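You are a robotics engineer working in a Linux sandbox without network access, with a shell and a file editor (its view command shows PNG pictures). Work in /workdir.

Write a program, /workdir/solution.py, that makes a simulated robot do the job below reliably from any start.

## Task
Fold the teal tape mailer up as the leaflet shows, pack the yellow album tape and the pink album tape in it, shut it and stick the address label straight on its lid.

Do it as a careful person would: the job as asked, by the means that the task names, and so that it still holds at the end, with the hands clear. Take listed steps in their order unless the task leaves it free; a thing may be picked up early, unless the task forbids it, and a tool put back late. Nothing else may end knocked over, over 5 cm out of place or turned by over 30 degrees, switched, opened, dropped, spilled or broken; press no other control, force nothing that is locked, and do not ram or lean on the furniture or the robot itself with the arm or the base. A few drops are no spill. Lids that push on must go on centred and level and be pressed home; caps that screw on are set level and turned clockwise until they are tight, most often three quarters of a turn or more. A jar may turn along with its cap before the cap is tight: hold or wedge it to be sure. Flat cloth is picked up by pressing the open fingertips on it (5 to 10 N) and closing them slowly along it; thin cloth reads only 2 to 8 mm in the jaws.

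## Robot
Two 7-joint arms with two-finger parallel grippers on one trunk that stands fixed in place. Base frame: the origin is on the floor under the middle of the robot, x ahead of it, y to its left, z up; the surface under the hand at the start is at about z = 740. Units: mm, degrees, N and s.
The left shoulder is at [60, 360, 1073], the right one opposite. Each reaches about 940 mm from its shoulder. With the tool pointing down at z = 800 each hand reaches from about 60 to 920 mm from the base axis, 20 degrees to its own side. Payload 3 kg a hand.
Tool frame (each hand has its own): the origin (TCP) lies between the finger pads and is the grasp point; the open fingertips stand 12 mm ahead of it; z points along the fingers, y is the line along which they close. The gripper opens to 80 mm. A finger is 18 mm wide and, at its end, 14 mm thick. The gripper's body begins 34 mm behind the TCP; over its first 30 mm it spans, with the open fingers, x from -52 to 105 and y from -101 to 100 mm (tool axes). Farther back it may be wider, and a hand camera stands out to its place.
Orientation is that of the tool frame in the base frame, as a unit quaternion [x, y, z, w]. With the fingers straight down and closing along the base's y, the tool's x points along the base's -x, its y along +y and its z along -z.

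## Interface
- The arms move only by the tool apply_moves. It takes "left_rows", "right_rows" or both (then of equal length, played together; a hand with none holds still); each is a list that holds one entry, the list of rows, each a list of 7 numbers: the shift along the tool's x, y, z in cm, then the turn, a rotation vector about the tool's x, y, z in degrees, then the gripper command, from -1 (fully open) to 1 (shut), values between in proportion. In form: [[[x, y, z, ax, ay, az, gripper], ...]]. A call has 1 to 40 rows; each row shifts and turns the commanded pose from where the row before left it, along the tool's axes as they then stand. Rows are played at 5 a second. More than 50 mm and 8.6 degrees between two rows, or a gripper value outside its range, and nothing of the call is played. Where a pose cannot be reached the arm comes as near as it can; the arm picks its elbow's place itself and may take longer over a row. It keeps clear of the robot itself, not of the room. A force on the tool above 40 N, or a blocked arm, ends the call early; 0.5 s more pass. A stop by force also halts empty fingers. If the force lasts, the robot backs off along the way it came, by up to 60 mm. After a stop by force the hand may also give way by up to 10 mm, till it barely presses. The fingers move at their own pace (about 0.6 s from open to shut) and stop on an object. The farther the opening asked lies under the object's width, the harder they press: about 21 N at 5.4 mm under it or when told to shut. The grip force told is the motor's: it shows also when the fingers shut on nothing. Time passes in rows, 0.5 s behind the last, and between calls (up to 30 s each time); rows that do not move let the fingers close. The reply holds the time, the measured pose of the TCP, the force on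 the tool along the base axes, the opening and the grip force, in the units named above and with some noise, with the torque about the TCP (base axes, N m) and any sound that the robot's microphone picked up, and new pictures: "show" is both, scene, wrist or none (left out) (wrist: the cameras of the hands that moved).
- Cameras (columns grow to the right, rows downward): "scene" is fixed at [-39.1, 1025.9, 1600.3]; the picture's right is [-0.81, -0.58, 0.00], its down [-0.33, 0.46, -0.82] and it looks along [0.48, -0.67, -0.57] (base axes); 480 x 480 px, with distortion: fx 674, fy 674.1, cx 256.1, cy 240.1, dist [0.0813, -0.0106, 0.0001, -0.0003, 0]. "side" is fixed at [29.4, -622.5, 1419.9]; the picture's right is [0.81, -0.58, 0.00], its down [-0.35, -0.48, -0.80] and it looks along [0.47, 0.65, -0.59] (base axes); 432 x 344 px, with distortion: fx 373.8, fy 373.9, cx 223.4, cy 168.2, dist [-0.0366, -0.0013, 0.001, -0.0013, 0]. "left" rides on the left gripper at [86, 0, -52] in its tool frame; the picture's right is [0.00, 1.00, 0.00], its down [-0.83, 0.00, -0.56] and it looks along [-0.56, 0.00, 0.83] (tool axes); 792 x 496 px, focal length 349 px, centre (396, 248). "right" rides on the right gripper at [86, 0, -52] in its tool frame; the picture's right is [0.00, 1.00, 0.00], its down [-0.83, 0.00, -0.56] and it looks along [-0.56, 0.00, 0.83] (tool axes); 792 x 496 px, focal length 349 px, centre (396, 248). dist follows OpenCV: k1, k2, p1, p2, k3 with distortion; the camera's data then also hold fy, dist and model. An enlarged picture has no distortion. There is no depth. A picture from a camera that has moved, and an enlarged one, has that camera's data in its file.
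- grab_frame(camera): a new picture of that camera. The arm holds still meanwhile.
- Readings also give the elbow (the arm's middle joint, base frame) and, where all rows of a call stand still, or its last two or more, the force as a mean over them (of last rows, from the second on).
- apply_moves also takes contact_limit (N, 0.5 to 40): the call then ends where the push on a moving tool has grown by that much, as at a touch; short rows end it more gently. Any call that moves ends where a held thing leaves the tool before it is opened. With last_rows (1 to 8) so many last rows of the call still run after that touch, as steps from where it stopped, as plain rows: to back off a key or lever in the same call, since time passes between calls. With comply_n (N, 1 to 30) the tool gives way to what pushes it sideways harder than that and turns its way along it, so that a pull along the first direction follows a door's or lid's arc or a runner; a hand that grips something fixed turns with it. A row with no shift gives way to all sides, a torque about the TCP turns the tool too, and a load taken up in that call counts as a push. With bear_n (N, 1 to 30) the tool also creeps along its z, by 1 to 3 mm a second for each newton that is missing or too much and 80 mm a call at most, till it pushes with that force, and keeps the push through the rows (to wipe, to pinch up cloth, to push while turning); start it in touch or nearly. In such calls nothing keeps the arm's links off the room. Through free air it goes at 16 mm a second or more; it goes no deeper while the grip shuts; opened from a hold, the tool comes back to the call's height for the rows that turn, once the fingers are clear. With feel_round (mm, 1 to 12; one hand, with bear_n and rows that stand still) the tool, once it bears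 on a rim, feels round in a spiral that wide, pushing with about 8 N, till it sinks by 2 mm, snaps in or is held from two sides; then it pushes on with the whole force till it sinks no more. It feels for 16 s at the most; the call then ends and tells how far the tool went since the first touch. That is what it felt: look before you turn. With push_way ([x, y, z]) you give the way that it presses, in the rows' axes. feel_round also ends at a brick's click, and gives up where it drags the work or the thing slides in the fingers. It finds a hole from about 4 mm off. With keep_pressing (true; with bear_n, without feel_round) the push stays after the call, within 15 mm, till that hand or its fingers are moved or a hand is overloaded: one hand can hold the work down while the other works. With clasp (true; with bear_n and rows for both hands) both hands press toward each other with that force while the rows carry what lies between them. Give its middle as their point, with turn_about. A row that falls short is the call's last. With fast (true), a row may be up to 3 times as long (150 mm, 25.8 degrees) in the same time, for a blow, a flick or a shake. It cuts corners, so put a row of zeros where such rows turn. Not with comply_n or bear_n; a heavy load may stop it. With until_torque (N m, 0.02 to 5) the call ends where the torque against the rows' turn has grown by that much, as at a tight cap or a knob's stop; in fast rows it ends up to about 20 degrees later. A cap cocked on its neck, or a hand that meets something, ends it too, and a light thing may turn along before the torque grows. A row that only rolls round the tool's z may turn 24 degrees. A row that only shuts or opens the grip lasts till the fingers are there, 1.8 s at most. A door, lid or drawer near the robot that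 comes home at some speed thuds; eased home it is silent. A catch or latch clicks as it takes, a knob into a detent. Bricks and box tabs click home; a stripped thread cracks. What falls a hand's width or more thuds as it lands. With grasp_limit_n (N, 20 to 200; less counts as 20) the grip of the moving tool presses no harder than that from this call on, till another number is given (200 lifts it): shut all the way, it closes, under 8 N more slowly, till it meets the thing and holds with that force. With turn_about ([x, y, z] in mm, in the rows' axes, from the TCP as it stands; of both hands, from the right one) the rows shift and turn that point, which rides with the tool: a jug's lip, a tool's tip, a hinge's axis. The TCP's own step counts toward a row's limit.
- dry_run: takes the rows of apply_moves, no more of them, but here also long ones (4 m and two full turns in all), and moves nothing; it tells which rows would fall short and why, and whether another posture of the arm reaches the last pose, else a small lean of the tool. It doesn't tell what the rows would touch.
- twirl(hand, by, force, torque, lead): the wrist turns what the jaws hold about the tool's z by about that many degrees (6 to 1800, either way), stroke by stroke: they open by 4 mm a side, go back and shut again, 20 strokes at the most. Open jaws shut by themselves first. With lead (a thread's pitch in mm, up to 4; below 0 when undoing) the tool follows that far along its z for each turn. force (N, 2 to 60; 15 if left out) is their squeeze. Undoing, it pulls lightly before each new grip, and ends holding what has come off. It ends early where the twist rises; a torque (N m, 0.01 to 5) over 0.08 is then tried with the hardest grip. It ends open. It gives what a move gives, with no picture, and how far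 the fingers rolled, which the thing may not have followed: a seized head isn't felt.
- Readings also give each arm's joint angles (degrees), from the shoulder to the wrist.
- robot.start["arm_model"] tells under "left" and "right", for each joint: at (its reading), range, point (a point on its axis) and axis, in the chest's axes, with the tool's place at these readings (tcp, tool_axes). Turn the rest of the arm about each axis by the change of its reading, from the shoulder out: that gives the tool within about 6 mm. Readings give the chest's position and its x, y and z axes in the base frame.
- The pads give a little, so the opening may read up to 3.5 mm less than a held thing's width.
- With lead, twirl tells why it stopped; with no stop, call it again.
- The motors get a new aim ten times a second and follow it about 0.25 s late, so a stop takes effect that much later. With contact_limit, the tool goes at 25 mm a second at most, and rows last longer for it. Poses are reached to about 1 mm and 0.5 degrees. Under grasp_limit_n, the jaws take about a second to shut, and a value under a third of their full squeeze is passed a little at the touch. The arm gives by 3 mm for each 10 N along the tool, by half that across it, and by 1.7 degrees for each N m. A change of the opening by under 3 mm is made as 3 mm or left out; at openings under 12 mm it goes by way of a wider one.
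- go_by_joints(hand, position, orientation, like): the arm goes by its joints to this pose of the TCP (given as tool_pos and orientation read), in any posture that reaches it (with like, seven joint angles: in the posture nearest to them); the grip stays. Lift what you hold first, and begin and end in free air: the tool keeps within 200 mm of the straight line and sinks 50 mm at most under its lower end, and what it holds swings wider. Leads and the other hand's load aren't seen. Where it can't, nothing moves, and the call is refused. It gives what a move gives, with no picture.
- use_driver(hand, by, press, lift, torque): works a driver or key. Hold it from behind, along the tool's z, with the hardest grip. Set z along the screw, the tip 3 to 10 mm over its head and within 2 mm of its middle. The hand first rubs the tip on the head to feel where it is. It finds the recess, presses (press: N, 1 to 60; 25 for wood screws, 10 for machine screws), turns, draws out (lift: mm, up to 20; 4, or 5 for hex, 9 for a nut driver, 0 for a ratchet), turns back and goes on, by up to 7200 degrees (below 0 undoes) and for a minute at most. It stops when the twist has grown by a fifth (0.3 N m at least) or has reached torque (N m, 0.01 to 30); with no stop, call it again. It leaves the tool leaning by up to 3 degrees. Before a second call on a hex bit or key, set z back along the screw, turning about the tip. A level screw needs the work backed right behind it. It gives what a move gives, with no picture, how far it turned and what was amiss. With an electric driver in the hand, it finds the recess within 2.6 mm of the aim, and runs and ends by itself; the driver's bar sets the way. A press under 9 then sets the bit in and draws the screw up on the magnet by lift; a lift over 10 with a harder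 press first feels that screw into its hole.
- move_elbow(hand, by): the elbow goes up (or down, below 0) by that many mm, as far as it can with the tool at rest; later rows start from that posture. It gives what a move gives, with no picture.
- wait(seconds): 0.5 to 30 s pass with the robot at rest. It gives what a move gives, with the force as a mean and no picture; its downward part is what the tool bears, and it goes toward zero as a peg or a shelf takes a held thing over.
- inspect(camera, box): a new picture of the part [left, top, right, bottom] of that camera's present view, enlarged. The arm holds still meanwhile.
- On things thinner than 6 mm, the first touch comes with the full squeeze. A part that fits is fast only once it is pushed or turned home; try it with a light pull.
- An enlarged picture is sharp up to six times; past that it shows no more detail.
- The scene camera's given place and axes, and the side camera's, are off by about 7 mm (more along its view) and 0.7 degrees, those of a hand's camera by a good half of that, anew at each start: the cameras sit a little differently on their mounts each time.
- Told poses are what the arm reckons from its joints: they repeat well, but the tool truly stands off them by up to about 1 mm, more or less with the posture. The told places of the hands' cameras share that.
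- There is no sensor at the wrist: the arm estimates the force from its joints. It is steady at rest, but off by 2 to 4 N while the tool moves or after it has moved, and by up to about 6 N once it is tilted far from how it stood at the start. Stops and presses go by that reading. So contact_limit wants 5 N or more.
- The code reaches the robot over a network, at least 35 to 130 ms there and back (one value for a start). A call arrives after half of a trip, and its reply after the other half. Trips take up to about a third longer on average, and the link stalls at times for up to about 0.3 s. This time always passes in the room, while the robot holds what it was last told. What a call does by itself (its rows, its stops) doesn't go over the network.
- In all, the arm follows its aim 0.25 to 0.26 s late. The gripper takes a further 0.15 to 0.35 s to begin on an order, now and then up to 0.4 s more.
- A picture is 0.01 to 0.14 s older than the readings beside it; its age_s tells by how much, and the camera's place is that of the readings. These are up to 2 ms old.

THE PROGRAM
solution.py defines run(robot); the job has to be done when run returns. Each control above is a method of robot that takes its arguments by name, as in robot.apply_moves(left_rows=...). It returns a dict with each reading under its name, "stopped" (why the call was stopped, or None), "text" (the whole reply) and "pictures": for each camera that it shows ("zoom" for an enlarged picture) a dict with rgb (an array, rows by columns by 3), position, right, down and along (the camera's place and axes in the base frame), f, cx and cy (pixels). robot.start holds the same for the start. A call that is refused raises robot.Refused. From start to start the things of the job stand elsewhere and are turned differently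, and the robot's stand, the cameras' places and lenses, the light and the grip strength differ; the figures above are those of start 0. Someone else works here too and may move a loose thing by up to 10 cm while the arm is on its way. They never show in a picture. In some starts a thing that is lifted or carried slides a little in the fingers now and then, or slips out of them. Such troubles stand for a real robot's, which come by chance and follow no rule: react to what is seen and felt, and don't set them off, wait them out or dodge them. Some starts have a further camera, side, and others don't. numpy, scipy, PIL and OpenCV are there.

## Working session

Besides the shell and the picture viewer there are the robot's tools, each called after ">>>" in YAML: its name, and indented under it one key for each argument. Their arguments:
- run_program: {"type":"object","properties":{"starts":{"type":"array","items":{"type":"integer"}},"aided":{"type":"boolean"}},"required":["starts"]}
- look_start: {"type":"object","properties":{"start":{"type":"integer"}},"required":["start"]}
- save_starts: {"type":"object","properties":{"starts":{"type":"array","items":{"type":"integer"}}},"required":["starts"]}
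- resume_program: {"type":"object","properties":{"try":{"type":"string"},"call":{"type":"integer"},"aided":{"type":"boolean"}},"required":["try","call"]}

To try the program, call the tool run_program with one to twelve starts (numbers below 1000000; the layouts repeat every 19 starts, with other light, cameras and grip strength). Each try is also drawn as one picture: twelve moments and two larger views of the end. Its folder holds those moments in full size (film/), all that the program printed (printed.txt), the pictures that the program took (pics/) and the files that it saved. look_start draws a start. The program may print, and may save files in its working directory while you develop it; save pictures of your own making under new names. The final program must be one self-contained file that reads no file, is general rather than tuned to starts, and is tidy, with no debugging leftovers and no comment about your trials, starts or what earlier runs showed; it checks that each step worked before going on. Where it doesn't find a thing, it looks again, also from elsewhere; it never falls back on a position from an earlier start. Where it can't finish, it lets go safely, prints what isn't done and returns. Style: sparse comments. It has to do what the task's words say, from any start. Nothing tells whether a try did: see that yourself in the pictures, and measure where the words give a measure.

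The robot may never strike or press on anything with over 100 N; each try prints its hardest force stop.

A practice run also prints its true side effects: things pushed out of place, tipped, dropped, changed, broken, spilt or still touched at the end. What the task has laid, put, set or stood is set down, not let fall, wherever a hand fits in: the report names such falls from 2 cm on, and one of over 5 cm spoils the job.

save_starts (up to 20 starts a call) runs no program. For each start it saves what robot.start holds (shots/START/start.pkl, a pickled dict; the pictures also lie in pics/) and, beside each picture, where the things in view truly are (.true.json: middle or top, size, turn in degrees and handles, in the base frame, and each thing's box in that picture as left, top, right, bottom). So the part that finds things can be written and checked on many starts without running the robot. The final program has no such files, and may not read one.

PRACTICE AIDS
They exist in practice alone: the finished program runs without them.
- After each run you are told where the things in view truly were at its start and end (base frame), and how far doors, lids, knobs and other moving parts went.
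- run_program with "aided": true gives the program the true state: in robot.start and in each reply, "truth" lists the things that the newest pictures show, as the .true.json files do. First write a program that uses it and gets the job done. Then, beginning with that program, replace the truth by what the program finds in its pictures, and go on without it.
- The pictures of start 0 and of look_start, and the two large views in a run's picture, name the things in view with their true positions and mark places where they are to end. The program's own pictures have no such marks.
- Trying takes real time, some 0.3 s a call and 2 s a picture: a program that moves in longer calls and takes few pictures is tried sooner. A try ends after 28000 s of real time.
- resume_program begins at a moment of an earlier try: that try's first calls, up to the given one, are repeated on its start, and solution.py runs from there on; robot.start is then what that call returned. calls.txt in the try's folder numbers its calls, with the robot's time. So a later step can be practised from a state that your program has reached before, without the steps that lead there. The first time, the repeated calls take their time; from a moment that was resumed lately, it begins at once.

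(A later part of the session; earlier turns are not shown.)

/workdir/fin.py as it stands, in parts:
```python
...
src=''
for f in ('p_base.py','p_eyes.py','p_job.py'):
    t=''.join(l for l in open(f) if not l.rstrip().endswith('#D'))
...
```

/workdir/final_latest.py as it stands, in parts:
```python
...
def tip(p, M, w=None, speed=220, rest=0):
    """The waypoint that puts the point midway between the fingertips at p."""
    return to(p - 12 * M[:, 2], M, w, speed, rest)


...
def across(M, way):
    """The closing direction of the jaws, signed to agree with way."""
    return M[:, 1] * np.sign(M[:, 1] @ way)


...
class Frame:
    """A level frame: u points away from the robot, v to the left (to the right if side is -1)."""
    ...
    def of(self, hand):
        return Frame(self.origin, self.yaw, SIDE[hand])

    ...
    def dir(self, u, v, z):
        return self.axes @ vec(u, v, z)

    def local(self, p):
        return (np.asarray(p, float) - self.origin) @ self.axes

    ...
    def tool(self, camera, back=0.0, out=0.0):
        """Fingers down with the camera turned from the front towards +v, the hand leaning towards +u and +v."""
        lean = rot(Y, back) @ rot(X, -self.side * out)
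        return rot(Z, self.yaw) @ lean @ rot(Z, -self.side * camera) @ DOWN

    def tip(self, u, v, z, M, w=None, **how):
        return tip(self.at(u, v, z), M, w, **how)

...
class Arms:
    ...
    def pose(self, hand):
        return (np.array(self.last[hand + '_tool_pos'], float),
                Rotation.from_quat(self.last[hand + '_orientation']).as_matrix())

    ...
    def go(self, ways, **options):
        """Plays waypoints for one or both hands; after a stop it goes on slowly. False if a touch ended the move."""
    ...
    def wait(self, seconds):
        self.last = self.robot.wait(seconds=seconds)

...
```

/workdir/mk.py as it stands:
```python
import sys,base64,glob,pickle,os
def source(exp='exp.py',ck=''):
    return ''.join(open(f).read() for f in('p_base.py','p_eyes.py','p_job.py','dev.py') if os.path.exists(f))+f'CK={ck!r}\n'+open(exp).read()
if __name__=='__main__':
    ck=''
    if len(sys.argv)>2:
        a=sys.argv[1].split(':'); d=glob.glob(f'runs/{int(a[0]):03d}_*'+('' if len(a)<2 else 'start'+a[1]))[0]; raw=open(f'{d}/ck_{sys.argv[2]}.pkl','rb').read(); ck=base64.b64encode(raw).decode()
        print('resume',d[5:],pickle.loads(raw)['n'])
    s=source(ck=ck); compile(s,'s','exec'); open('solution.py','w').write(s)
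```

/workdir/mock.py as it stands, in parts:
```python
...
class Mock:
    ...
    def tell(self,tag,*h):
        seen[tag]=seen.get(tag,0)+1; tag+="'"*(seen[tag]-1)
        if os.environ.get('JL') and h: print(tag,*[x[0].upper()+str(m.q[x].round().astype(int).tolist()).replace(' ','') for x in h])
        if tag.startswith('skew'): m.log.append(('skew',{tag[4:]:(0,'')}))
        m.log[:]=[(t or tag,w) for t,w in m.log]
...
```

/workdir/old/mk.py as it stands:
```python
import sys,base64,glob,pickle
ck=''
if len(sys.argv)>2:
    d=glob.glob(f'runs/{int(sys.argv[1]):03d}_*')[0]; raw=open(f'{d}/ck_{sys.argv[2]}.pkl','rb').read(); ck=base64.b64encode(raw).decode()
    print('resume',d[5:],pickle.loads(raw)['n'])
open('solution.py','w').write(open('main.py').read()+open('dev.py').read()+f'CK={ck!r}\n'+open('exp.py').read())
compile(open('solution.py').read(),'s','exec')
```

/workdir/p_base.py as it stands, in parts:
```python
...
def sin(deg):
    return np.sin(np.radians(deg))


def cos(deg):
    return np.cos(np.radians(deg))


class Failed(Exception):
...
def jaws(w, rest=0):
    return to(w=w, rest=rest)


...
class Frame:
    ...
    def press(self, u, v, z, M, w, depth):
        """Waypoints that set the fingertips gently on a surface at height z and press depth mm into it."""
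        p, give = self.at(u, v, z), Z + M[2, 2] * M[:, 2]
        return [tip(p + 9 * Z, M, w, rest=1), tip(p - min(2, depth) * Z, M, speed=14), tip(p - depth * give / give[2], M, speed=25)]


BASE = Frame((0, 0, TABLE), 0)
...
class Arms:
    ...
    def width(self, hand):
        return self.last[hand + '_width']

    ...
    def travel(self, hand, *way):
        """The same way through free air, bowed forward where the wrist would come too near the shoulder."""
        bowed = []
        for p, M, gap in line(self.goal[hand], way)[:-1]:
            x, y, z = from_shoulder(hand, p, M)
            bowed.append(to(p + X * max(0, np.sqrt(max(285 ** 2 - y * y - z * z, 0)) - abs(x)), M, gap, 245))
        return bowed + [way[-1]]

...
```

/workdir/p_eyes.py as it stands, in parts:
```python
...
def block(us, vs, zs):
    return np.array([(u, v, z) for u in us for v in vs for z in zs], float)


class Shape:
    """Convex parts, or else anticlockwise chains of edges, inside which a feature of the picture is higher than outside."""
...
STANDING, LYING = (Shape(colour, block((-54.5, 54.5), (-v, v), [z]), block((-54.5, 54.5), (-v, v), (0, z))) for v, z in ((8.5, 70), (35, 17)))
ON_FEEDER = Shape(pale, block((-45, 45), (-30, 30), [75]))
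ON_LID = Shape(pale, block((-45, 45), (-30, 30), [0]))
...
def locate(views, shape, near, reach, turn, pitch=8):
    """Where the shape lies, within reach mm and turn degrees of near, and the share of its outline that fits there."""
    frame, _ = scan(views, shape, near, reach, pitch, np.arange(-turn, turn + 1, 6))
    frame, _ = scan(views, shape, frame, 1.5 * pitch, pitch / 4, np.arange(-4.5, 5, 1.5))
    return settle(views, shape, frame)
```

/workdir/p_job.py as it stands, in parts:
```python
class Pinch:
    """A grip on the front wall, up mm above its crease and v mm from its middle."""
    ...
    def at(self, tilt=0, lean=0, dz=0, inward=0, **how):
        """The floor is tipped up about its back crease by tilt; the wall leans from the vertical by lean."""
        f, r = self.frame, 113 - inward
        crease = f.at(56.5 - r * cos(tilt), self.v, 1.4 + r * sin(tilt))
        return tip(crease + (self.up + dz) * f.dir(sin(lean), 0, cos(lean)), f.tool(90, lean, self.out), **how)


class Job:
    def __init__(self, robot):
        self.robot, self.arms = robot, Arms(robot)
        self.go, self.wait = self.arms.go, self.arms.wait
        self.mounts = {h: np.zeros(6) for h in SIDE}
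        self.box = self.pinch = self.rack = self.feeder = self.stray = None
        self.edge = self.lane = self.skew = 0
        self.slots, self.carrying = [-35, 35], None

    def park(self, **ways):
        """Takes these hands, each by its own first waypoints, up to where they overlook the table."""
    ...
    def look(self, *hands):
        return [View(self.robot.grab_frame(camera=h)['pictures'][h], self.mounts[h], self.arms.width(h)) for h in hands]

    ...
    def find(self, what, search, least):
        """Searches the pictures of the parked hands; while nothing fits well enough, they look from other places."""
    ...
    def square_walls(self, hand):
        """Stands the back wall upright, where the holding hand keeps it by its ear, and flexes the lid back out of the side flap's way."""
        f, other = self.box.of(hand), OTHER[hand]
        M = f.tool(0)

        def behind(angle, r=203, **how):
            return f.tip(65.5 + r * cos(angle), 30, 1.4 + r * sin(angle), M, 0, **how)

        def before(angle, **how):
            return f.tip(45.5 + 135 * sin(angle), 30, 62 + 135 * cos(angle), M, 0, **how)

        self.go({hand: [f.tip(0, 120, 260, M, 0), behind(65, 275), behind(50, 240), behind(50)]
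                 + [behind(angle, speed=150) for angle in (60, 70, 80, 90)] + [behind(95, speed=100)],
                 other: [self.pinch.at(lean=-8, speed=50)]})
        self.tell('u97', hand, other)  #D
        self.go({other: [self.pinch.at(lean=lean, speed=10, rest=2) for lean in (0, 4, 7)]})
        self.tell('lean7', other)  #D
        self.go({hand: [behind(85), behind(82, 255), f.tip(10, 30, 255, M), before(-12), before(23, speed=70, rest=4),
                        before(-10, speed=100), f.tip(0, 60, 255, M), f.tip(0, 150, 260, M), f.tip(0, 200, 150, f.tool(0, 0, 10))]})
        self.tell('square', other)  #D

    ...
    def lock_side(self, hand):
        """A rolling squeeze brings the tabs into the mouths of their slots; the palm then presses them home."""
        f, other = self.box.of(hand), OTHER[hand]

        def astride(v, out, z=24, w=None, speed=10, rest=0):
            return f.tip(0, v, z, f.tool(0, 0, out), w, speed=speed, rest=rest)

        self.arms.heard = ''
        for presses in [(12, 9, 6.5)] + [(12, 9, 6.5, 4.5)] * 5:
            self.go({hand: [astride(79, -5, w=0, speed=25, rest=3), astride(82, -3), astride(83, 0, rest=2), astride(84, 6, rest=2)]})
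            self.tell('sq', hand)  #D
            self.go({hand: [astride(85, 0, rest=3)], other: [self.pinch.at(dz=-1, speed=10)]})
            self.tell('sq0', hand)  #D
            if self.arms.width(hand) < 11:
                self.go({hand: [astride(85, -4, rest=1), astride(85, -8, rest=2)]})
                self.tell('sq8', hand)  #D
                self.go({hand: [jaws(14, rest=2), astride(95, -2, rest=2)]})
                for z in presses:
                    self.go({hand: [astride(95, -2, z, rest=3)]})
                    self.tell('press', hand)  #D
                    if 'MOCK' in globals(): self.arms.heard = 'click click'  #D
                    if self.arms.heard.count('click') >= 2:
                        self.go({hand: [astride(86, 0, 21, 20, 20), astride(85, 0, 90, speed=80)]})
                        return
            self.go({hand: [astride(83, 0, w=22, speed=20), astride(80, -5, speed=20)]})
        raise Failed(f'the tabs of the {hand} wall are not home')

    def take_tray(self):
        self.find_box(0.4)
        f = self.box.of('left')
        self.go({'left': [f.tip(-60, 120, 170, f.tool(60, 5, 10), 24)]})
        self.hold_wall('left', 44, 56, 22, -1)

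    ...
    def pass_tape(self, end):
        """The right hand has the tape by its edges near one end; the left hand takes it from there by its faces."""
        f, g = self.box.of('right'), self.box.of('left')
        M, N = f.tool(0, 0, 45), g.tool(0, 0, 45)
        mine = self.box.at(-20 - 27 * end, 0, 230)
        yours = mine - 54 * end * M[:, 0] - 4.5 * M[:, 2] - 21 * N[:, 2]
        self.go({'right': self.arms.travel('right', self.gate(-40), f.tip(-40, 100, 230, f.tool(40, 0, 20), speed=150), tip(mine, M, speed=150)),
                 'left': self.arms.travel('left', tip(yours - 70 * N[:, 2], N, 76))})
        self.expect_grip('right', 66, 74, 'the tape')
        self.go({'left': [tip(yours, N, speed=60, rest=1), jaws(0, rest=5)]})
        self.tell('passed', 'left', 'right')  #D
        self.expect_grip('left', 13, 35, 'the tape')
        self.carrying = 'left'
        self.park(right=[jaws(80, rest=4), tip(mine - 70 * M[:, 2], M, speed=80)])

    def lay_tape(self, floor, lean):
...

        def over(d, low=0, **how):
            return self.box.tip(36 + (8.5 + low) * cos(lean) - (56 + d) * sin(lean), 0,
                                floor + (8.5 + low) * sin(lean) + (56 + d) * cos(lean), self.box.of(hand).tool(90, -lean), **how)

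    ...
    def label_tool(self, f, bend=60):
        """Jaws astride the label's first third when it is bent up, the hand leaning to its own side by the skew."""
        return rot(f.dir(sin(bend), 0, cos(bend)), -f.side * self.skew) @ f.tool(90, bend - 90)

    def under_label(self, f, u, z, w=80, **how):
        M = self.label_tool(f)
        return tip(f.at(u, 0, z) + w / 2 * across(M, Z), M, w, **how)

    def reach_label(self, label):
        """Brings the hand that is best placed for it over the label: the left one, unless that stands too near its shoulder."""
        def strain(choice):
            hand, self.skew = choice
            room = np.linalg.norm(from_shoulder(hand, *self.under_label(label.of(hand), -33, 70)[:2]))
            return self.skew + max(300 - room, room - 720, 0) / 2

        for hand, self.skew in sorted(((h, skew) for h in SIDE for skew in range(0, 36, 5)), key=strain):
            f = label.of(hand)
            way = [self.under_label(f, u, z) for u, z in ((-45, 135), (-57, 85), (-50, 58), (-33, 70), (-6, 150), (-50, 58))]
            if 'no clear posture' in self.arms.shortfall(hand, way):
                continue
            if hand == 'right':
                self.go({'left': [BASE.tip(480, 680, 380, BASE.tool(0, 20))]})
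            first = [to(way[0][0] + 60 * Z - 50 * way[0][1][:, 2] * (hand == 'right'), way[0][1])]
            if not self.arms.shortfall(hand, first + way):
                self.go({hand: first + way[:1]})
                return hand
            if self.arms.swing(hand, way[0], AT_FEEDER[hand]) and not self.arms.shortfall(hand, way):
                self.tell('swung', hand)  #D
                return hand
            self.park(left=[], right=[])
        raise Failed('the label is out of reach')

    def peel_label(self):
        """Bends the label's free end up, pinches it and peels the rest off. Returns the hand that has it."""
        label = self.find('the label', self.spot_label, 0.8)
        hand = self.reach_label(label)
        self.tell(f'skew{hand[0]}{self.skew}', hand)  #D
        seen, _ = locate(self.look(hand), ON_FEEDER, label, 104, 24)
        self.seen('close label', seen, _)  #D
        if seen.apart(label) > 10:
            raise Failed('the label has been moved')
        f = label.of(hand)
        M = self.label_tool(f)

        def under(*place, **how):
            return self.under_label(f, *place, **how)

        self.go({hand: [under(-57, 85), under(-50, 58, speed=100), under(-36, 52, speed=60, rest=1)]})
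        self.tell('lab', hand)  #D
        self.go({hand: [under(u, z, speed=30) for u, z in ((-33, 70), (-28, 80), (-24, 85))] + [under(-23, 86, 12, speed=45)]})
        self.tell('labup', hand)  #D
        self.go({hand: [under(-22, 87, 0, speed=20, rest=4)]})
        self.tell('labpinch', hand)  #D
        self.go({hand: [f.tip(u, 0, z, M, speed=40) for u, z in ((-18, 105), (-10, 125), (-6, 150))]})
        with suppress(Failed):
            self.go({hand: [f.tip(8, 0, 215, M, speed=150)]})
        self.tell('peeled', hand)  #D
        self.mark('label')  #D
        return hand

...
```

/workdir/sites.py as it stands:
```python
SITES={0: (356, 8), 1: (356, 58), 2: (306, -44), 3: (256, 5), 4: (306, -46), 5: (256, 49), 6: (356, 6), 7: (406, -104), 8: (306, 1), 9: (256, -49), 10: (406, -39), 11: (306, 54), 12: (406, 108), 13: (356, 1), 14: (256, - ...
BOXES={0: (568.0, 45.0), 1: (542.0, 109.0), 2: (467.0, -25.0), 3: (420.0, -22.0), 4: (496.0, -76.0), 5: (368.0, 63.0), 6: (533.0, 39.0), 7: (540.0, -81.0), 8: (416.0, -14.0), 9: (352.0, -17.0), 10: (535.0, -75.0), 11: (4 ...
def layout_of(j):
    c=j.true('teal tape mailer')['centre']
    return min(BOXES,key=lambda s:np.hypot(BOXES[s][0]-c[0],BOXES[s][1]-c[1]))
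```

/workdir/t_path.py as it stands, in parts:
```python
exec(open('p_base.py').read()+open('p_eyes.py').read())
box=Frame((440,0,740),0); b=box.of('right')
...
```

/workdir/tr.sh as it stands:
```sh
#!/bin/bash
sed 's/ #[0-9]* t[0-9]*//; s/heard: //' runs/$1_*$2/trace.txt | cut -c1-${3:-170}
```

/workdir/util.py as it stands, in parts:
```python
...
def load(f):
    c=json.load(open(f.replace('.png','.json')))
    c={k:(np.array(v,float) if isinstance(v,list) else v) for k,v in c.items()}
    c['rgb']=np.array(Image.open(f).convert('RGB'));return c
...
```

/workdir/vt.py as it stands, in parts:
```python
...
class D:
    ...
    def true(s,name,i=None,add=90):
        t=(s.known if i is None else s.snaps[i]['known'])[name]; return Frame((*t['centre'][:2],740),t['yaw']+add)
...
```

>>> resume_program:
  try: "129_start230"
  call: 199
  aided: true

```text
start 230: the program ran to its end; ended at 459 s after 3 calls; force stops 0; side effects: none; picture: runs/137_start230/film.png
truly, at the start (base frame, mm): teal tape mailer middle [467.0, -25.0, 741.0], turned -100.0 degrees; yellow album tape middle [525.0, -407.0, 783.0], turned 100.0 degrees; teal tape mailer inside top [471.0, -25.0, 743.0], turned -100.0 degrees; pink album tape middle [456.0, -419.0, 783.0], turned 100.0 degrees; address label middle [462.0, 330.0, 815.0], turned -60.0 degrees; teal tape mailer left front ear middle [401.0, 98.0, 741.0], turned to -0.0 degrees (shut 90.0, open 0.0); teal tape mailer front wall middle [381.0, -10.0, 741.0], turned to 0.0 degrees (shut 90.0, open 0.0); teal tape mailer left outer wall middle [487.0, 93.0, 741.0], turned to -0.0 degrees (shut 90.0, open 0.0); teal tape mailer left wall top middle [493.0, 126.0, 741.0], turned to 0.0 degrees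 (shut 90.0, open 0.0); teal tape mailer right inner wall middle [435.0, -208.0, 741.0], turned to 0.0 degrees (shut 90.0, open 0.0); tape holder middle [490.0, -413.0, 751.0], turned 100.0 degrees; teal tape mailer left inner wall middle [498.0, 159.0, 741.0], turned to 0.0 degrees (shut 90.0, open 0.0); teal tape mailer right wall top middle [441.0, -175.0, 741.0], turned to 0.0 degrees (shut 90.0, open 0.0); teal tape mailer right back ear middle [532.0, -148.0, 741.0], turned to 0.0 degrees (shut 90.0, open 0.0); teal tape mailer left back ear middle [570.0, 69.0, 741.0], turned to 0.0 degrees (shut 90.0, open 0.0); teal tape mailer right outer wall middle [446.0, -142.0, 741.0], turned to -0.0 degrees (shut 90.0, open 0.0)
truly, at the end (base frame, mm): address label middle [486.0, 342.0, 815.0], turned -59.0 degrees; label feeder middle [495.0, 349.0, 777.0], turned -60.0 degrees; mailer leaflet middle [711.0, 331.0, 873.0], turned -90.0 degrees; teal tape mailer left wall top middle [441.0, 41.0, 803.0], turned to 82.5 degrees (shut 90.0, open 0.0); teal tape mailer left outer wall middle [441.0, 44.0, 772.0], turned to 89.6 degrees (shut 90.0, open 0.0); teal tape mailer left inner wall middle [441.0, 37.0, 773.0], turned to 96.8 degrees (shut 90.0, open 0.0); orange mini plug middle [451.0, 616.0, 745.0], turned -90.0 degrees; teal tape mailer right wall top middle [440.0, -129.0, 803.0], turned to 79.7 degrees (shut 90.0, open 0.0); teal tape mailer right outer wall middle [440.0, -133.0, 772.0], turned to 89.6 degrees (shut 90.0, open 0.0); teal tape mailer right lid wing middle [441.0, -119.0, 778.0], turned to 97.0 degrees (shut 90.0, open 0.0); teal tape mailer right inner wall middle [440.0, -126.0, 774.0], turned to 99.5 degrees (shut 90.0, open 0.0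); orange mini cable middle [548.0, 635.0, 742.0]; orange mini plug middle [451.0, 654.0, 745.0], turned -90.0 degrees; teal tape mailer lid middle [441.0, -44.0, 800.0], turned to 91.5 degrees (shut 90.0, open 0.0); tape holder middle [490.0, -413.0, 751.0], turned 100.0 degrees; teal tape mailer back wall middle [496.0, -44.0, 772.0], turned to 90.9 degrees (shut 90.0, open 0.0)
truly, parts that move: teal tape mailer left front ear turns from 90 (shut) to 0 (open) degrees: -0 at the start, -0 to -0 on the way, -0 at the end; teal tape mailer front wall turns from 90 (shut) to 0 (open) degrees: 0 at the start, 0 to 0 on the way, 0 at the end; teal tape mailer left outer wall turns from 90 (shut) to 0 (open) degrees: -0 at the start, -0 to 89.6 on the way, 89.6 at the end; teal tape mailer left wall top turns from 90 (shut) to 0 (open) degrees: 0 at the start, 0 to 82.5 on the way, 82.5 at the end; teal tape mailer right inner wall turns from 90 (shut) to 0 (open) degrees: 0 at the start, 0 to 99.5 on the way, 99.5 at the end; teal tape mailer left inner wall turns from 90 (shut) to 0 (open) degrees: 0 at the start, 0 to 96.8 on the way, 96.8 at the end; teal tape mailer right wall top turns from 90 (shut) to 0 (open) degrees: 0 at the start, 0 to 79.7 on the way, 79.7 at the end; teal tape mailer right back ear turns from 90 (shut) to 0 (open) degrees: 0 at the start, 0 to 0 on the way, 0 at the end
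{'left_tool_pos': [442.6, 319.2, 840.1], 'left_force': [1.9, 0.4, -1.0], 'left_width': 12.4, 'left_grip_force': 0.2, 'right_tool_pos': [398.7, -280.3, 1076.4], 'right_force': [0.3, -0.5, 1.7], 'right_width': 79.8, 'right_grip_force': 0.0} None
address label [486.0, 342.0, 815.0] -59.0 0 
label feeder [495.0, 349.0, 777.0] -60.0 0 
box left wall top [441.0, 41.0, 803.0] None None 82.5
box left inner wall [441.0, 37.0, 773.0] None None 96.8
box right lid wing [441.0, -119.0, 778.0] None None 97.0
box lid [441.0, -44.0, 800.0] None None 91.5
```

```bash
cd /workdir; cat > e_lk.py <<'E'
def experiment(j):
    j.look('left'); j.look('right')
    hand='left'; other='right'
    t=j.tframe('teal tape mailer'); j.box=Frame(t.origin,0)
    f=j.box.of(hand); M=f.tool(0,0,-5)
    w=tip(f.at(-0.3,52,23)+25*across(M,f.dir(0,1,0)),M,36)
    j.pinch=Pinch(j.box.of(other),23,69,22); j.pinch.lean=-10; v=j.pinch.at(lean=7)
    for h,q,g in((hand,w,36),(other,v,0)):
        print(h,(j.arms.pose(h)[0]-q[0]).round(1),np.degrees(np.linalg.norm(Rotation.from_matrix(q[1].T@j.arms.pose(h)[1]).as_rotvec())).round(1))
        j.arms.aim[h]=j.arms.goal[h]=(q[0],q[1],g)
    j.lock_side(hand); j.tell('sqend',hand); j.wait(3); j.tell('sqend',hand)
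E
cat sites.py e_lk.py > exp.py; python3 mk.py
```

```text
(no output)
```

>>> resume_program:
  try: "129_start235"
  call: 65
  aided: true

```text
start 235: the program ran to its end; ended at 199 s after 11 calls; force stops 0; side effects: tape mailer front is still touched; picture: runs/138_start235/film.png
truly, at the start (base frame, mm): teal tape mailer middle [540.0, -81.0, 741.0], turned -89.0 degrees; yellow album tape middle [592.0, -388.0, 783.0], turned 167.0 degrees; teal tape mailer inside top [544.0, -81.0, 743.0], turned -89.0 degrees; pink album tape middle [576.0, -456.0, 783.0], turned 167.0 degrees; address label middle [498.0, 280.0, 815.0], turned -104.0 degrees; tape holder middle [584.0, -422.0, 751.0], turned 167.0 degrees; teal tape mailer right inner wall middle [544.0, -267.0, 741.0], turned to 0.0 degrees (shut 90.0, open 0.0); teal tape mailer right wall top middle [543.0, -234.0, 741.0], turned to 0.0 degrees (shut 90.0, open 0.0); teal tape mailer right outer wall middle [543.0, -200.0, 741.0], turned to -0.0 degrees (shut 90.0, open 0.0); teal tape mailer right back ear middle [628.0, -189.0, 741.0], turned to 0.0 degrees (shut 90.0, open 0.0); label feeder middle [535.0, 271.0, 777.0], turned -104.0 degrees; teal tape mailer right front ear middle [457.0, -193.0, 741.0], turned to -0.0 degrees (shut 90.0, open 0.0); teal tape mailer left inner wall middle [536.0, 105.0, 741.0], turned to 0.0 degrees (shut 90.0, open 0.0); teal tape mailer left wall top middle [537.0, 72.0, 741.0], turned to 0.0 degrees (shut 90.0, open 0.0); teal tape mailer left outer wall middle [537.0, 38.0, 741.0], turned to -0.0 degrees (shut 90.0, open 0.0); teal tape mailer left front ear middle [452.0, 27.0, 741.0], turned to -0.0 degrees (shut 90.0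, open 0.0)
truly, at the end (base frame, mm): teal tape mailer middle [478.0, -97.0, 742.0], turned -90.0 degrees; yellow album tape middle [592.0, -388.0, 783.0], turned 167.0 degrees; teal tape mailer inside top [482.0, -97.0, 744.0], turned -90.0 degrees; pink album tape middle [576.0, -456.0, 783.0], turned 167.0 degrees; address label middle [498.0, 280.0, 815.0], turned -104.0 degrees; teal tape mailer right front ear middle [421.0, -207.0, 772.0], turned to -1.4 degrees (shut 90.0, open 0.0); teal tape mailer left wall top middle [479.0, -12.0, 803.0], turned to 83.3 degrees (shut 90.0, open 0.0); teal tape mailer left inner wall middle [479.0, -16.0, 774.0], turned to 96.0 degrees (shut 90.0, open 0.0); teal tape mailer left lid wing middle [544.0, 2.0, 858.0], turned to 0.9 degrees (shut 90.0, open 0.0); teal tape mailer left outer wall middle [479.0, -9.0, 773.0], turned to 89.6 degrees (shut 90.0, open 0.0); teal tape mailer front wall middle [422.0, -97.0, 773.0], turned to 89.4 degrees (shut 90.0, open 0.0); teal tape mailer left front ear middle [447.0, -12.0, 772.0], turned to 89.5 degrees (shut 90.0, open 0.0); teal tape mailer left back ear middle [511.0, -12.0, 772.0], turned to 89.5 degrees (shut 90.0, open 0.0); teal tape mailer right outer wall middle [478.0, -216.0, 742.0], turned to 0.8 degrees (shut 90.0, open 0.0); teal tape mailer right back ear middle [512.0, -189.0, 772.0], turned to 73.0 degrees (shut 90.0, open 0.0); teal tape mailer right wall top middle [478.0, -250.0, 743.0], turned to -0.0 degrees (shut 90.0, open 0.0)
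truly, parts that move: teal tape mailer right inner wall turns from 90 (shut) to 0 (open) degrees: 0 at the start, 0 to 0 on the way, -0 at the end; teal tape mailer right wall top turns from 90 (shut) to 0 (open) degrees: 0 at the start, 0 to 0 on the way, -0 at the end; teal tape mailer right outer wall turns from 90 (shut) to 0 (open) degrees: -0 at the start, -0.2 to 0.8 on the way, 0.8 at the end; teal tape mailer right back ear turns from 90 (shut) to 0 (open) degrees: 0 at the start, 0 to 130.5 on the way, 73 at the end; teal tape mailer right front ear turns from 90 (shut) to 0 (open) degrees: -0 at the start, -1.5 to -0 on the way, -1.4 at the end; teal tape mailer left inner wall turns from 90 (shut) to 0 (open) degrees: 0 at the start, 0 to 119.9 on the way, 96 at the end; teal tape mailer left wall top turns from 90 (shut) to 0 (open) degrees: 0 at the start, 0 to 83.3 on the way, 83.3 at the end; teal tape mailer left outer wall turns from 90 (shut) to 0 (open) degrees: -0 at the start, -0.4 to 100.5 on the way, 89.6 at the end
left [-2.3 -1.   0.8] 0.0
right [-2.4  0.3  2.9] 1.5
```

```bash
cd /workdir; ./tr.sh 138 235 200 | cut -c1-150; cat > e_lab2.py <<'E'
PATH=((-33,70),(-28,80),(-24,85))
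def experiment(j):
    j.look('left'); j.look('right')
    hand='left'; j.skew=0
    f=j.tframe('address label').of(hand); j.box=Frame(f.origin,f.yaw)
    def under(*place,**how): return j.under_label(f,*place,**how)
    def rep():
        j.look(hand); t=j.true('address label'); return f.local(t['centre']).round(0),t['size'],t['tilt']
    for du in (2,2.5,3,1.5,3.5,4,0,-2):
        j.go({hand:[under(-36+du,52,speed=60,rest=1)]})
        o=[]
        j.go({hand:[under(u+du,z,speed=30) for u,z in PATH]}); o.append(rep())
        j.go({hand:[under(u+du,z,speed=30) for u,z in PATH[::-1]]+[under(-36+du,52,speed=30,rest=2)]}); o.append(rep())
        print(du,*o)
        if abs(o[-1][0][0])>3: break
E
cat sites.py e_lab2.py > exp.py; python3 mk.py
```

```text
sq L(-2,84,25.7) F(4,-3,3) w9.9 box(0,-1,4) y0 t2 tab(81.9,4.1)o90.4 bw=90 fw=91 lbe=90 lfe=90 liw=120 low=90 lwt=60 rbe=79
sq0 L(-4,84,24.4) F(-2,-3,0) w8.8 box(-2,-1,2) y-1 t1 tab(81.9,4.1)o90.4 BW=90.1 liw=119 lwt=60 rbe=73
sq8 L(-3,84,25.3) F(-1,3,3) w10.1 box(-1,-2,3) y-1 t1 tab(81.9,3.9)o90.4 liw=118 lwt=62 rbe=73
press L(-3,90,19.8) F(-2,-7,18) w13.9 box(-3,3,2) y0 t0 tab(82.0,3.6)o90.1 bw=82 liw=114 lwt=66 rbe=73
press L(-3,90,19.3) F(-2,-6,23) w13.6 box(-3,3,2) y0 t0 tab(82.0,3.0)o90.0 bw=82 liw=109 lwt=71 rbe=73
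press L(-3,90,18.5) F(-3,-4,26) w13.2 box(-3,2,2) y0 t0 tab(81.9,2.1)o89.8 bw=83 liw=100 lwt=80 rbe=73 click, click
sqend L(-2,85,90.7) F(2,1,-3) w20.2 box(-3,0,2) y0 t1 tab(80.8,1.7)o89.6 liw=96 lwt=83 rbe=73
sqend L(-2,85,90.3) F(2,1,-3) w20.2 box(-3,0,2) y0 t1 tab(80.8,1.7)o89.6 liw=96 lwt=83 rbe=73
```

>>> resume_program:
  try: "129_start230"
  call: 198
  aided: true

```text
start 230: the program ran to its end; ended at 504 s after 42 calls; force stops 0; side effects: none; picture: runs/139_start230/film.png
truly, at the start (base frame, mm): teal tape mailer middle [467.0, -25.0, 741.0], turned -100.0 degrees; yellow album tape middle [525.0, -407.0, 783.0], turned 100.0 degrees; teal tape mailer inside top [471.0, -25.0, 743.0], turned -100.0 degrees; pink album tape middle [456.0, -419.0, 783.0], turned 100.0 degrees; address label middle [462.0, 330.0, 815.0], turned -60.0 degrees; teal tape mailer left front ear middle [401.0, 98.0, 741.0], turned to -0.0 degrees (shut 90.0, open 0.0); teal tape mailer front wall middle [381.0, -10.0, 741.0], turned to 0.0 degrees (shut 90.0, open 0.0); teal tape mailer left outer wall middle [487.0, 93.0, 741.0], turned to -0.0 degrees (shut 90.0, open 0.0); teal tape mailer left wall top middle [493.0, 126.0, 741.0], turned to 0.0 degrees (shut 90.0, open 0.0); teal tape mailer right inner wall middle [435.0, -208.0, 741.0], turned to 0.0 degrees (shut 90.0, open 0.0); tape holder middle [490.0, -413.0, 751.0], turned 100.0 degrees; teal tape mailer left inner wall middle [498.0, 159.0, 741.0], turned to 0.0 degrees (shut 90.0, open 0.0); teal tape mailer right wall top middle [441.0, -175.0, 741.0], turned to 0.0 degrees (shut 90.0, open 0.0); teal tape mailer right back ear middle [532.0, -148.0, 741.0], turned to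 0.0 degrees (shut 90.0, open 0.0); teal tape mailer left back ear middle [570.0, 69.0, 741.0], turned to 0.0 degrees (shut 90.0, open 0.0); teal tape mailer right outer wall middle [446.0, -142.0, 741.0], turned to -0.0 degrees (shut 90.0, open 0.0)
truly, at the end (base frame, mm): address label middle [462.0, 330.0, 815.0], turned -60.0 degrees; label feeder middle [495.0, 349.0, 777.0], turned -60.0 degrees; mailer leaflet middle [711.0, 331.0, 873.0], turned -90.0 degrees; teal tape mailer left wall top middle [441.0, 41.0, 803.0], turned to 82.5 degrees (shut 90.0, open 0.0); teal tape mailer left outer wall middle [441.0, 44.0, 772.0], turned to 89.6 degrees (shut 90.0, open 0.0); teal tape mailer left inner wall middle [441.0, 37.0, 773.0], turned to 96.8 degrees (shut 90.0, open 0.0); orange mini plug middle [451.0, 616.0, 745.0], turned -90.0 degrees; teal tape mailer right wall top middle [440.0, -129.0, 803.0], turned to 79.7 degrees (shut 90.0, open 0.0); orange mini cable middle [548.0, 635.0, 742.0]; orange mini plug middle [451.0, 654.0, 745.0], turned -90.0 degrees; teal tape mailer right outer wall middle [440.0, -133.0, 772.0], turned to 89.6 degrees (shut 90.0, open 0.0); teal tape mailer right lid wing middle [441.0, -119.0, 778.0], turned to 97.0 degrees (shut 90.0, open 0.0); teal tape mailer right inner wall middle [440.0, -126.0, 774.0], turned to 99.5 degrees (shut 90.0, open 0.0); teal tape mailer lid middle [441.0, -44.0, 800.0], turned to 91.5 degrees (shut 90.0, open 0.0); tape holder middle [490.0, -413.0, 751.0], turned 100.0 degrees; red mini plug middle [441.0, 691.0, 745.0], turned -90.0 degrees
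truly, parts that move: teal tape mailer left front ear turns from 90 (shut) to 0 (open) degrees: -0 at the start, -0 to -0 on the way, -0 at the end; teal tape mailer front wall turns from 90 (shut) to 0 (open) degrees: 0 at the start, 0 to 0 on the way, 0 at the end; teal tape mailer left outer wall turns from 90 (shut) to 0 (open) degrees: -0 at the start, -0 to 89.6 on the way, 89.6 at the end; teal tape mailer left wall top turns from 90 (shut) to 0 (open) degrees: 0 at the start, 0 to 82.5 on the way, 82.5 at the end; teal tape mailer right inner wall turns from 90 (shut) to 0 (open) degrees: 0 at the start, 0 to 99.5 on the way, 99.5 at the end; teal tape mailer left inner wall turns from 90 (shut) to 0 (open) degrees: 0 at the start, 0 to 96.8 on the way, 96.8 at the end; teal tape mailer right wall top turns from 90 (shut) to 0 (open) degrees: 0 at the start, 0 to 79.7 on the way, 79.7 at the end; teal tape mailer right back ear turns from 90 (shut) to 0 (open) degrees: 0 at the start, 0 to 0 on the way, 0 at the end
2 (array([ 7., -0., 88.]), [60.0, 90.0, 0.0], 0) (array([ 0.,  0., 75.]), [60.0, 90.0, 0.0], 0)
2.5 (array([ 7., -0., 88.]), [60.0, 90.0, 0.0], 0) (array([ 0.,  0., 75.]), [60.0, 90.0, 0.0], 0)
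3 (array([ 8., -1., 89.]), [60.0, 90.0, 0.0], 0) (array([ 0.,  0., 75.]), [60.0, 90.0, 0.0], 0)
1.5 (array([ 7., -0., 88.]), [60.0, 90.0, 0.0], 0) (array([ 0.,  0., 75.]), [60.0, 90.0, 0.0], 0)
3.5 (array([ 8., -1., 89.]), [60.0, 90.0, 0.0], 0) (array([ 0.,  0., 75.]), [60.0, 90.0, 0.0], 0)
4 (array([ 9., -1., 89.]), [60.0, 90.0, 0.0], 0) (array([ 0.,  0., 75.]), [60.0, 90.0, 0.0], 0)
0 (array([ 6.,  0., 88.]), [60.0, 90.0, 0.0], 0) (array([ 0.,  0., 75.]), [60.0, 90.0, 0.0], 0)
-2 (array([ 5., -1., 87.]), [60.0, 90.0, 0.0], 0) (array([ 0.,  0., 75.]), [60.0, 90.0, 0.0], 0)
```

```bash
cd /workdir; cat > e_lk2.py <<'E'
def experiment(j):
    print([l for l in j.robot.start['text'].split('\n') if l.startswith('heard')])
    hand='left'; other='right'
    j.box=Frame((480,-97,740),0)
    f=j.box.of(hand); w=f.tip(0,95,6.5,f.tool(0,0,-2),14)
    j.pinch=Pinch(j.box.of(other),23,69,22); v=j.pinch.at(dz=-1)
    for h,q,g in((hand,w,14),(other,v,0)):
        j.arms.aim[h]=j.arms.goal[h]=(q[0],q[1],g)
    j.tell('press',hand)
    j.go({hand:[f.tip(0,83,24,f.tool(0,0,0),22,speed=20),f.tip(0,80,24,f.tool(0,0,-5),speed=20)]}); j.tell('sqoff',hand)
    j.lock_side(hand); j.tell('sqend',hand); j.wait(3); j.tell('sqend',hand)
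E
cat sites.py e_lk2.py > exp.py; python3 mk.py; python3 - <<'E'
import pickle
S=pickle.load(open('/workdir/runs/130_start230/snaps.pkl','rb'))
print(S[-1]['known']['label feeder'],S[0]['known']['address label'])
E
```

```text
{'name': 'label feeder', 'centre': [495.0, 349.0, 777.0], 'size': [120.0, 118.0, 75.0], 'yaw': -60.0, 'tilt': 0, 'foot_top_z': [740.0, 815.0]} {'name': 'address label', 'centre': [462.0, 330.0, 815.0], 'size': [60.0, 90.0, 0.0], 'yaw': -60.0, 'tilt': 0, 'foot_top_z': [814.0, 816.0]}
```

>>> resume_program:
  try: "129_start235"
  call: 72
  aided: true

```text
start 235: the program ran to its end; ended at 214 s after 9 calls; force stops 0; side effects: tape mailer front is still touched; picture: runs/140_start235/film.png
truly, at the start (base frame, mm): teal tape mailer middle [540.0, -81.0, 741.0], turned -89.0 degrees; yellow album tape middle [592.0, -388.0, 783.0], turned 167.0 degrees; teal tape mailer inside top [544.0, -81.0, 743.0], turned -89.0 degrees; pink album tape middle [576.0, -456.0, 783.0], turned 167.0 degrees; address label middle [498.0, 280.0, 815.0], turned -104.0 degrees; tape holder middle [584.0, -422.0, 751.0], turned 167.0 degrees; teal tape mailer right inner wall middle [544.0, -267.0, 741.0], turned to 0.0 degrees (shut 90.0, open 0.0); teal tape mailer right wall top middle [543.0, -234.0, 741.0], turned to 0.0 degrees (shut 90.0, open 0.0); teal tape mailer right outer wall middle [543.0, -200.0, 741.0], turned to -0.0 degrees (shut 90.0, open 0.0); teal tape mailer right back ear middle [628.0, -189.0, 741.0], turned to 0.0 degrees (shut 90.0, open 0.0); label feeder middle [535.0, 271.0, 777.0], turned -104.0 degrees; teal tape mailer right front ear middle [457.0, -193.0, 741.0], turned to -0.0 degrees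 (shut 90.0, open 0.0); teal tape mailer left inner wall middle [536.0, 105.0, 741.0], turned to 0.0 degrees (shut 90.0, open 0.0); teal tape mailer left wall top middle [537.0, 72.0, 741.0], turned to 0.0 degrees (shut 90.0, open 0.0); teal tape mailer left outer wall middle [537.0, 38.0, 741.0], turned to -0.0 degrees (shut 90.0, open 0.0); teal tape mailer left front ear middle [452.0, 27.0, 741.0], turned to -0.0 degrees (shut 90.0, open 0.0)
truly, at the end (base frame, mm): teal tape mailer middle [478.0, -97.0, 742.0], turned -90.0 degrees; yellow album tape middle [592.0, -388.0, 783.0], turned 167.0 degrees; teal tape mailer inside top [482.0, -97.0, 743.0], turned -90.0 degrees; pink album tape middle [576.0, -456.0, 783.0], turned 167.0 degrees; address label middle [498.0, 280.0, 815.0], turned -104.0 degrees; teal tape mailer right front ear middle [421.0, -207.0, 772.0], turned to -1.4 degrees (shut 90.0, open 0.0); teal tape mailer left wall top middle [479.0, -12.0, 804.0], turned to 80.6 degrees (shut 90.0, open 0.0); teal tape mailer left lid wing middle [544.0, 2.0, 858.0], turned to 0.9 degrees (shut 90.0, open 0.0); teal tape mailer left inner wall middle [479.0, -16.0, 774.0], turned to 98.6 degrees (shut 90.0, open 0.0); teal tape mailer left outer wall middle [479.0, -9.0, 773.0], turned to 89.6 degrees (shut 90.0, open 0.0); teal tape mailer front wall middle [422.0, -97.0, 773.0], turned to 89.4 degrees (shut 90.0, open 0.0); teal tape mailer left front ear middle [447.0, -12.0, 772.0], turned to 89.5 degrees (shut 90.0, open 0.0); teal tape mailer left back ear middle [512.0, -12.0, 772.0], turned to 89.5 degrees (shut 90.0, open 0.0); teal tape mailer right outer wall middle [478.0, -216.0, 742.0], turned to 0.7 degrees (shut 90.0, open 0.0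); teal tape mailer right back ear middle [512.0, -189.0, 772.0], turned to 73.0 degrees (shut 90.0, open 0.0); teal tape mailer right wall top middle [478.0, -250.0, 743.0], turned to -0.0 degrees (shut 90.0, open 0.0)
truly, parts that move: teal tape mailer right inner wall turns from 90 (shut) to 0 (open) degrees: 0 at the start, 0 to 0 on the way, 0 at the end; teal tape mailer right wall top turns from 90 (shut) to 0 (open) degrees: 0 at the start, 0 to 0 on the way, -0 at the end; teal tape mailer right outer wall turns from 90 (shut) to 0 (open) degrees: -0 at the start, -0 to 0.8 on the way, 0.7 at the end; teal tape mailer right back ear turns from 90 (shut) to 0 (open) degrees: 0 at the start, 0 to 78.7 on the way, 73 at the end; teal tape mailer right front ear turns from 90 (shut) to 0 (open) degrees: -0 at the start, -1.4 to -0 on the way, -1.4 at the end; teal tape mailer left inner wall turns from 90 (shut) to 0 (open) degrees: 0 at the start, 0 to 120 on the way, 98.6 at the end; teal tape mailer left wall top turns from 90 (shut) to 0 (open) degrees: 0 at the start, 0 to 80.6 on the way, 80.6 at the end; teal tape mailer left outer wall turns from 90 (shut) to 0 (open) degrees: -0 at the start, -0 to 90.4 on the way, 89.6 at the end
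[]
```

```bash
cd /workdir; ./tr.sh 140 235 200 | cut -c1-150
```

```text
press L(-2,90,18.4) F(-3,-5,26) w13.9 box(-2,2,2) y0 t0 tab(81.9,2.1)o89.9 bw=83 fw=89 lbe=90 lfe=90 liw=101 low=90 lwt=80 rbe=73
sqoff L(-1,80,24.8) F(2,2,0) w22.2 box(-1,-1,2) y0 t1 tab(80.8,2.1)o90.0 bw=88 liw=100 lwt=79 rbe=73 click, click
sq L(-1,84,25.0) F(1,1,-1) w9.9 box(-1,-1,2) y0 t0 tab(82.0,3.4)o90.1 bw=88 liw=113 lwt=67 rbe=73
sq0 L(-1,85,25.0) F(1,2,0) w9.2 box(-1,-1,2) y0 t0 tab(81.9,2.9)o90.0 BW=87.7 bw=88 liw=108 lwt=72 rbe=73
sq8 L(-1,85,25.9) F(1,6,1) w10.3 box(-1,-1,2) y0 t1 tab(81.9,2.4)o90.4 bw=88 liw=104 lwt=76 rbe=73
press L(-2,91,18.7) F(-1,-4,12) w15.2 box(-2,2,2) y0 t0 tab(82.0,2.4)o89.7 bw=83 liw=103 lwt=77 rbe=73
press L(-2,91,18.3) F(0,-5,17) w15.0 box(-2,2,2) y0 t0 tab(82.0,2.0)o89.7 bw=87 liw=100 lwt=81 rbe=73 click, click
sqend L(-1,85,91.0) F(1,0,-2) w19.8 box(-2,0,2) y0 t1 tab(80.7,2.0)o89.6 liw=99 lwt=81 rbe=73
sqend L(-1,85,90.9) F(1,-0,-2) w19.8 box(-2,0,2) y0 t1 tab(80.7,2.0)o89.6 liw=99 lwt=81 rbe=73
```

```bash
cd /workdir; python3 - <<'E'
import glob,re,collections
C=collections.Counter(); ex={}
for f in sorted(glob.glob('runs/*/trace.txt')):
    if int(f[5:8])<95: continue
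    seq=None
    def flush():
        if seq: k=' '.join(seq); k=re.sub(r'(p )+p','pp',k); C[k]+=1; ex[k]=f[5:-10]
    for l in open(f):
        t=l.split(' ')[0]
        if t=='hooked': flush(); seq=[]
        elif seq is not None and t in('sq','sq0','sq8','press'):
            n=l.count('click'); s={'sq':'S','sq0':'','sq8':'','press':'p'}[t]
            if n: s=(t if t!='press' else 'P')+str(n)
            if s: seq.append(s)
    flush()
for k,v in C.most_common(): print(v,k,ex[k])
E
```

```text
30 S sq82 p 114_start191
27 S P2 130_start235
13 S p P2 130_start230
9 S pp P2 130_start235
7 S pp S pp P2 107_start177
5 S pp S p P2 124_start211
2 S pp S P2 104_start178
1 S pp S pp S pp S P2 107_start179
1 S p 107_start187
```

```bash
cd /workdir; cp p_job.py old/p_job_129.py; cp p_eyes.py old/p_eyes_129.py; python3 - <<'E'
s=open('p_job.py').read()
a=s.index("        self.arms.heard = ''\n        for presses in")
b=s.index("    def take_tray(self):")
s=s[:a]+'''        def clicked():
            if 'MOCK' in globals(): return True  #D
            return self.arms.heard.count('click') >= 2

        def squeeze_and_press(presses):
            self.go({hand: [astride(79, -5, w=0, speed=25, rest=3), astride(82, -3), astride(83, 0, rest=2), astride(84, 6, rest=2)]})
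            self.tell('sq', hand)  #D
            self.go({hand: [astride(85, 0, rest=3)], other: [self.pinch.at(dz=-1, speed=10)]})
            self.tell('sq0', hand)  #D
            if self.arms.width(hand) < 11:
                self.go({hand: [astride(85, -4, rest=1), astride(85, -8, rest=2)]})
                self.tell('sq8', hand)  #D
                self.go({hand: [jaws(14, rest=2), astride(95, -2, rest=2)]})
                for z in presses:
                    self.go({hand: [astride(95, -2, z, rest=3)]})
                    self.tell('press', hand)  #D
                    if clicked():
                        return
            self.go({hand: [astride(83, 0, w=22, speed=20), astride(80, -5, speed=20)]})
            self.tell('sqoff', hand)  #D

        for presses in [(12, 9, 6.5)] + [(12, 9, 6.5, 4.5)] * 5:
            self.arms.heard = ''  # a new squeeze draws the tabs out again
            squeeze_and_press(presses)
            if clicked():
                return self.go({hand: [astride(86, 0, 21, 20, 20), astride(85, 0, 90, speed=80)]})
        raise Failed(f'the tabs of the {hand} wall are not home')

'''+s[b:]
s=s.replace("        self.edge = self.lane = self.skew = 0\n        self.slots, self.carrying = [-35, 35], None\n",
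 "        self.edge = self.lane = self.skew = self.off_middle = 0\n        self.slots, self.carrying, self.label_touched = [-35, 35], None, False\n")
s=s.replace("        self.carrying = 'left'\n","        self.carrying, self.off_middle = 'left', 16 * end\n")
s=s.replace('''        def over(d, low=0, **how):
            return self.box.tip(36 + (8.5 + low) * cos(lean) - (56 + d) * sin(lean), 0,
''','''        v = -self.off_middle * b.tool(90)[:, 0] @ self.box.axes[:, 1] if hand == 'left' else 0

        def over(d, low=0, **how):
            return self.box.tip(36 + (8.5 + low) * cos(lean) - (56 + d) * sin(lean), v,
''').replace("speed=150)\n\n        v = -self.off_middle","speed=150)\n        v = -self.off_middle")
s=s.replace('''    def peel_label(self):
        """Bends the label's free end up, pinches it and peels the rest off. Returns the hand that has it."""
        label = self.find('the label', self.spot_label, 0.8)
''','''    def draw_out_label(self):
        """Where the label has slid back onto the feeder, a fingertip draws it over the edge again."""
        label = self.find('the label', self.spot_label, 0.8)
        place, share = locate(self.look('left'), FEEDER, label, 40, 12)
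        self.seen('feeder', place, share)  #D
        if share > 0.6 and place.local(label.origin)[0] > 8:
            M, f, g = BASE.tool(0), label, place
            self.go({'left': self.arms.travel('left', jaws(0), f.tip(0, 0, 150, M)) + f.press(0, 0, 75, M, 0, 2)})
            self.tell('on label', 'left')  #D
            self.go({'left': [g.tip(0, 0, 73, M, speed=20, rest=1), g.tip(0, 0, 90, M, speed=30)]})
            self.tell('drawn', 'left')  #D
            self.park(left=[g.tip(0, 0, 150, M)])

    def peel_label(self):
        """Bends the label's free end up, pinches it and peels the rest off. Returns the hand that has it."""
        if self.label_touched:
            self.draw_out_label()
        label = self.find('the label', self.spot_label, 0.8)
''')
s=s.replace('''        f = label.of(hand)
        M = self.label_tool(f)

        def under(*place, **how):''','''        f, self.label_touched = label.of(hand), True
        M = self.label_tool(f)

        def under(*place, **how):''')
open('p_job.py','w').write(s)
e=open('p_eyes.py').read()
e=e.replace("ON_FEEDER = Shape(","FEEDER = Shape(colour, block((-13, 97), (-60, 60), (0, 74)))\nON_FEEDER = Shape(")
open('p_eyes.py','w').write(e)
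E
sed -n '/^class Frame/,/^def line/p' p_base.py | grep -v '^$' | head -70; python3 - <<'E'
import cv2,numpy as np
ims=[cv2.imread('/workdir/runs/129_start230/pics/'+n) for n in('238_left.png','258_left.png')]
cv2.imwrite('/workdir/v/a.png',np.hstack([cv2.resize(ims[0][30:360,170:520],None,fx=1.5,fy=1.5),cv2.resize(ims[1][215:380,450:625],(525,495))]))
E
```

```text
class Frame:
    """A level frame: u points away from the robot, v to the left (to the right if side is -1)."""
    def __init__(self, origin, yaw, side=1):
        self.origin, self.yaw, self.side = np.array(origin, float), yaw, side
        self.axes = rot(Z, yaw) * [1, side, 1]
    def of(self, hand):
        return Frame(self.origin, self.yaw, SIDE[hand])
    def at(self, u, v, z):
        return self.origin + self.axes @ vec(u, v, z)
    def dir(self, u, v, z):
        return self.axes @ vec(u, v, z)
    def local(self, p):
        return (np.asarray(p, float) - self.origin) @ self.axes
    def apart(self, other):
        return np.linalg.norm(self.origin - other.origin) + abs(self.yaw - other.yaw)
    def tool(self, camera, back=0.0, out=0.0):
        """Fingers down with the camera turned from the front towards +v, the hand leaning towards +u and +v."""
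        lean = rot(Y, back) @ rot(X, -self.side * out)
        return rot(Z, self.yaw) @ lean @ rot(Z, -self.side * camera) @ DOWN
    def tip(self, u, v, z, M, w=None, **how):
        return tip(self.at(u, v, z), M, w, **how)
    def press(self, u, v, z, M, w, depth):
        """Waypoints that set the fingertips gently on a surface at height z and press depth mm into it."""
        p, give = self.at(u, v, z), Z + M[2, 2] * M[:, 2]
        return [tip(p + 9 * Z, M, w, rest=1), tip(p - min(2, depth) * Z, M, speed=14), tip(p - depth * give / give[2], M, speed=25)]
BASE = Frame((0, 0, TABLE), 0)
def line(start, way):
```

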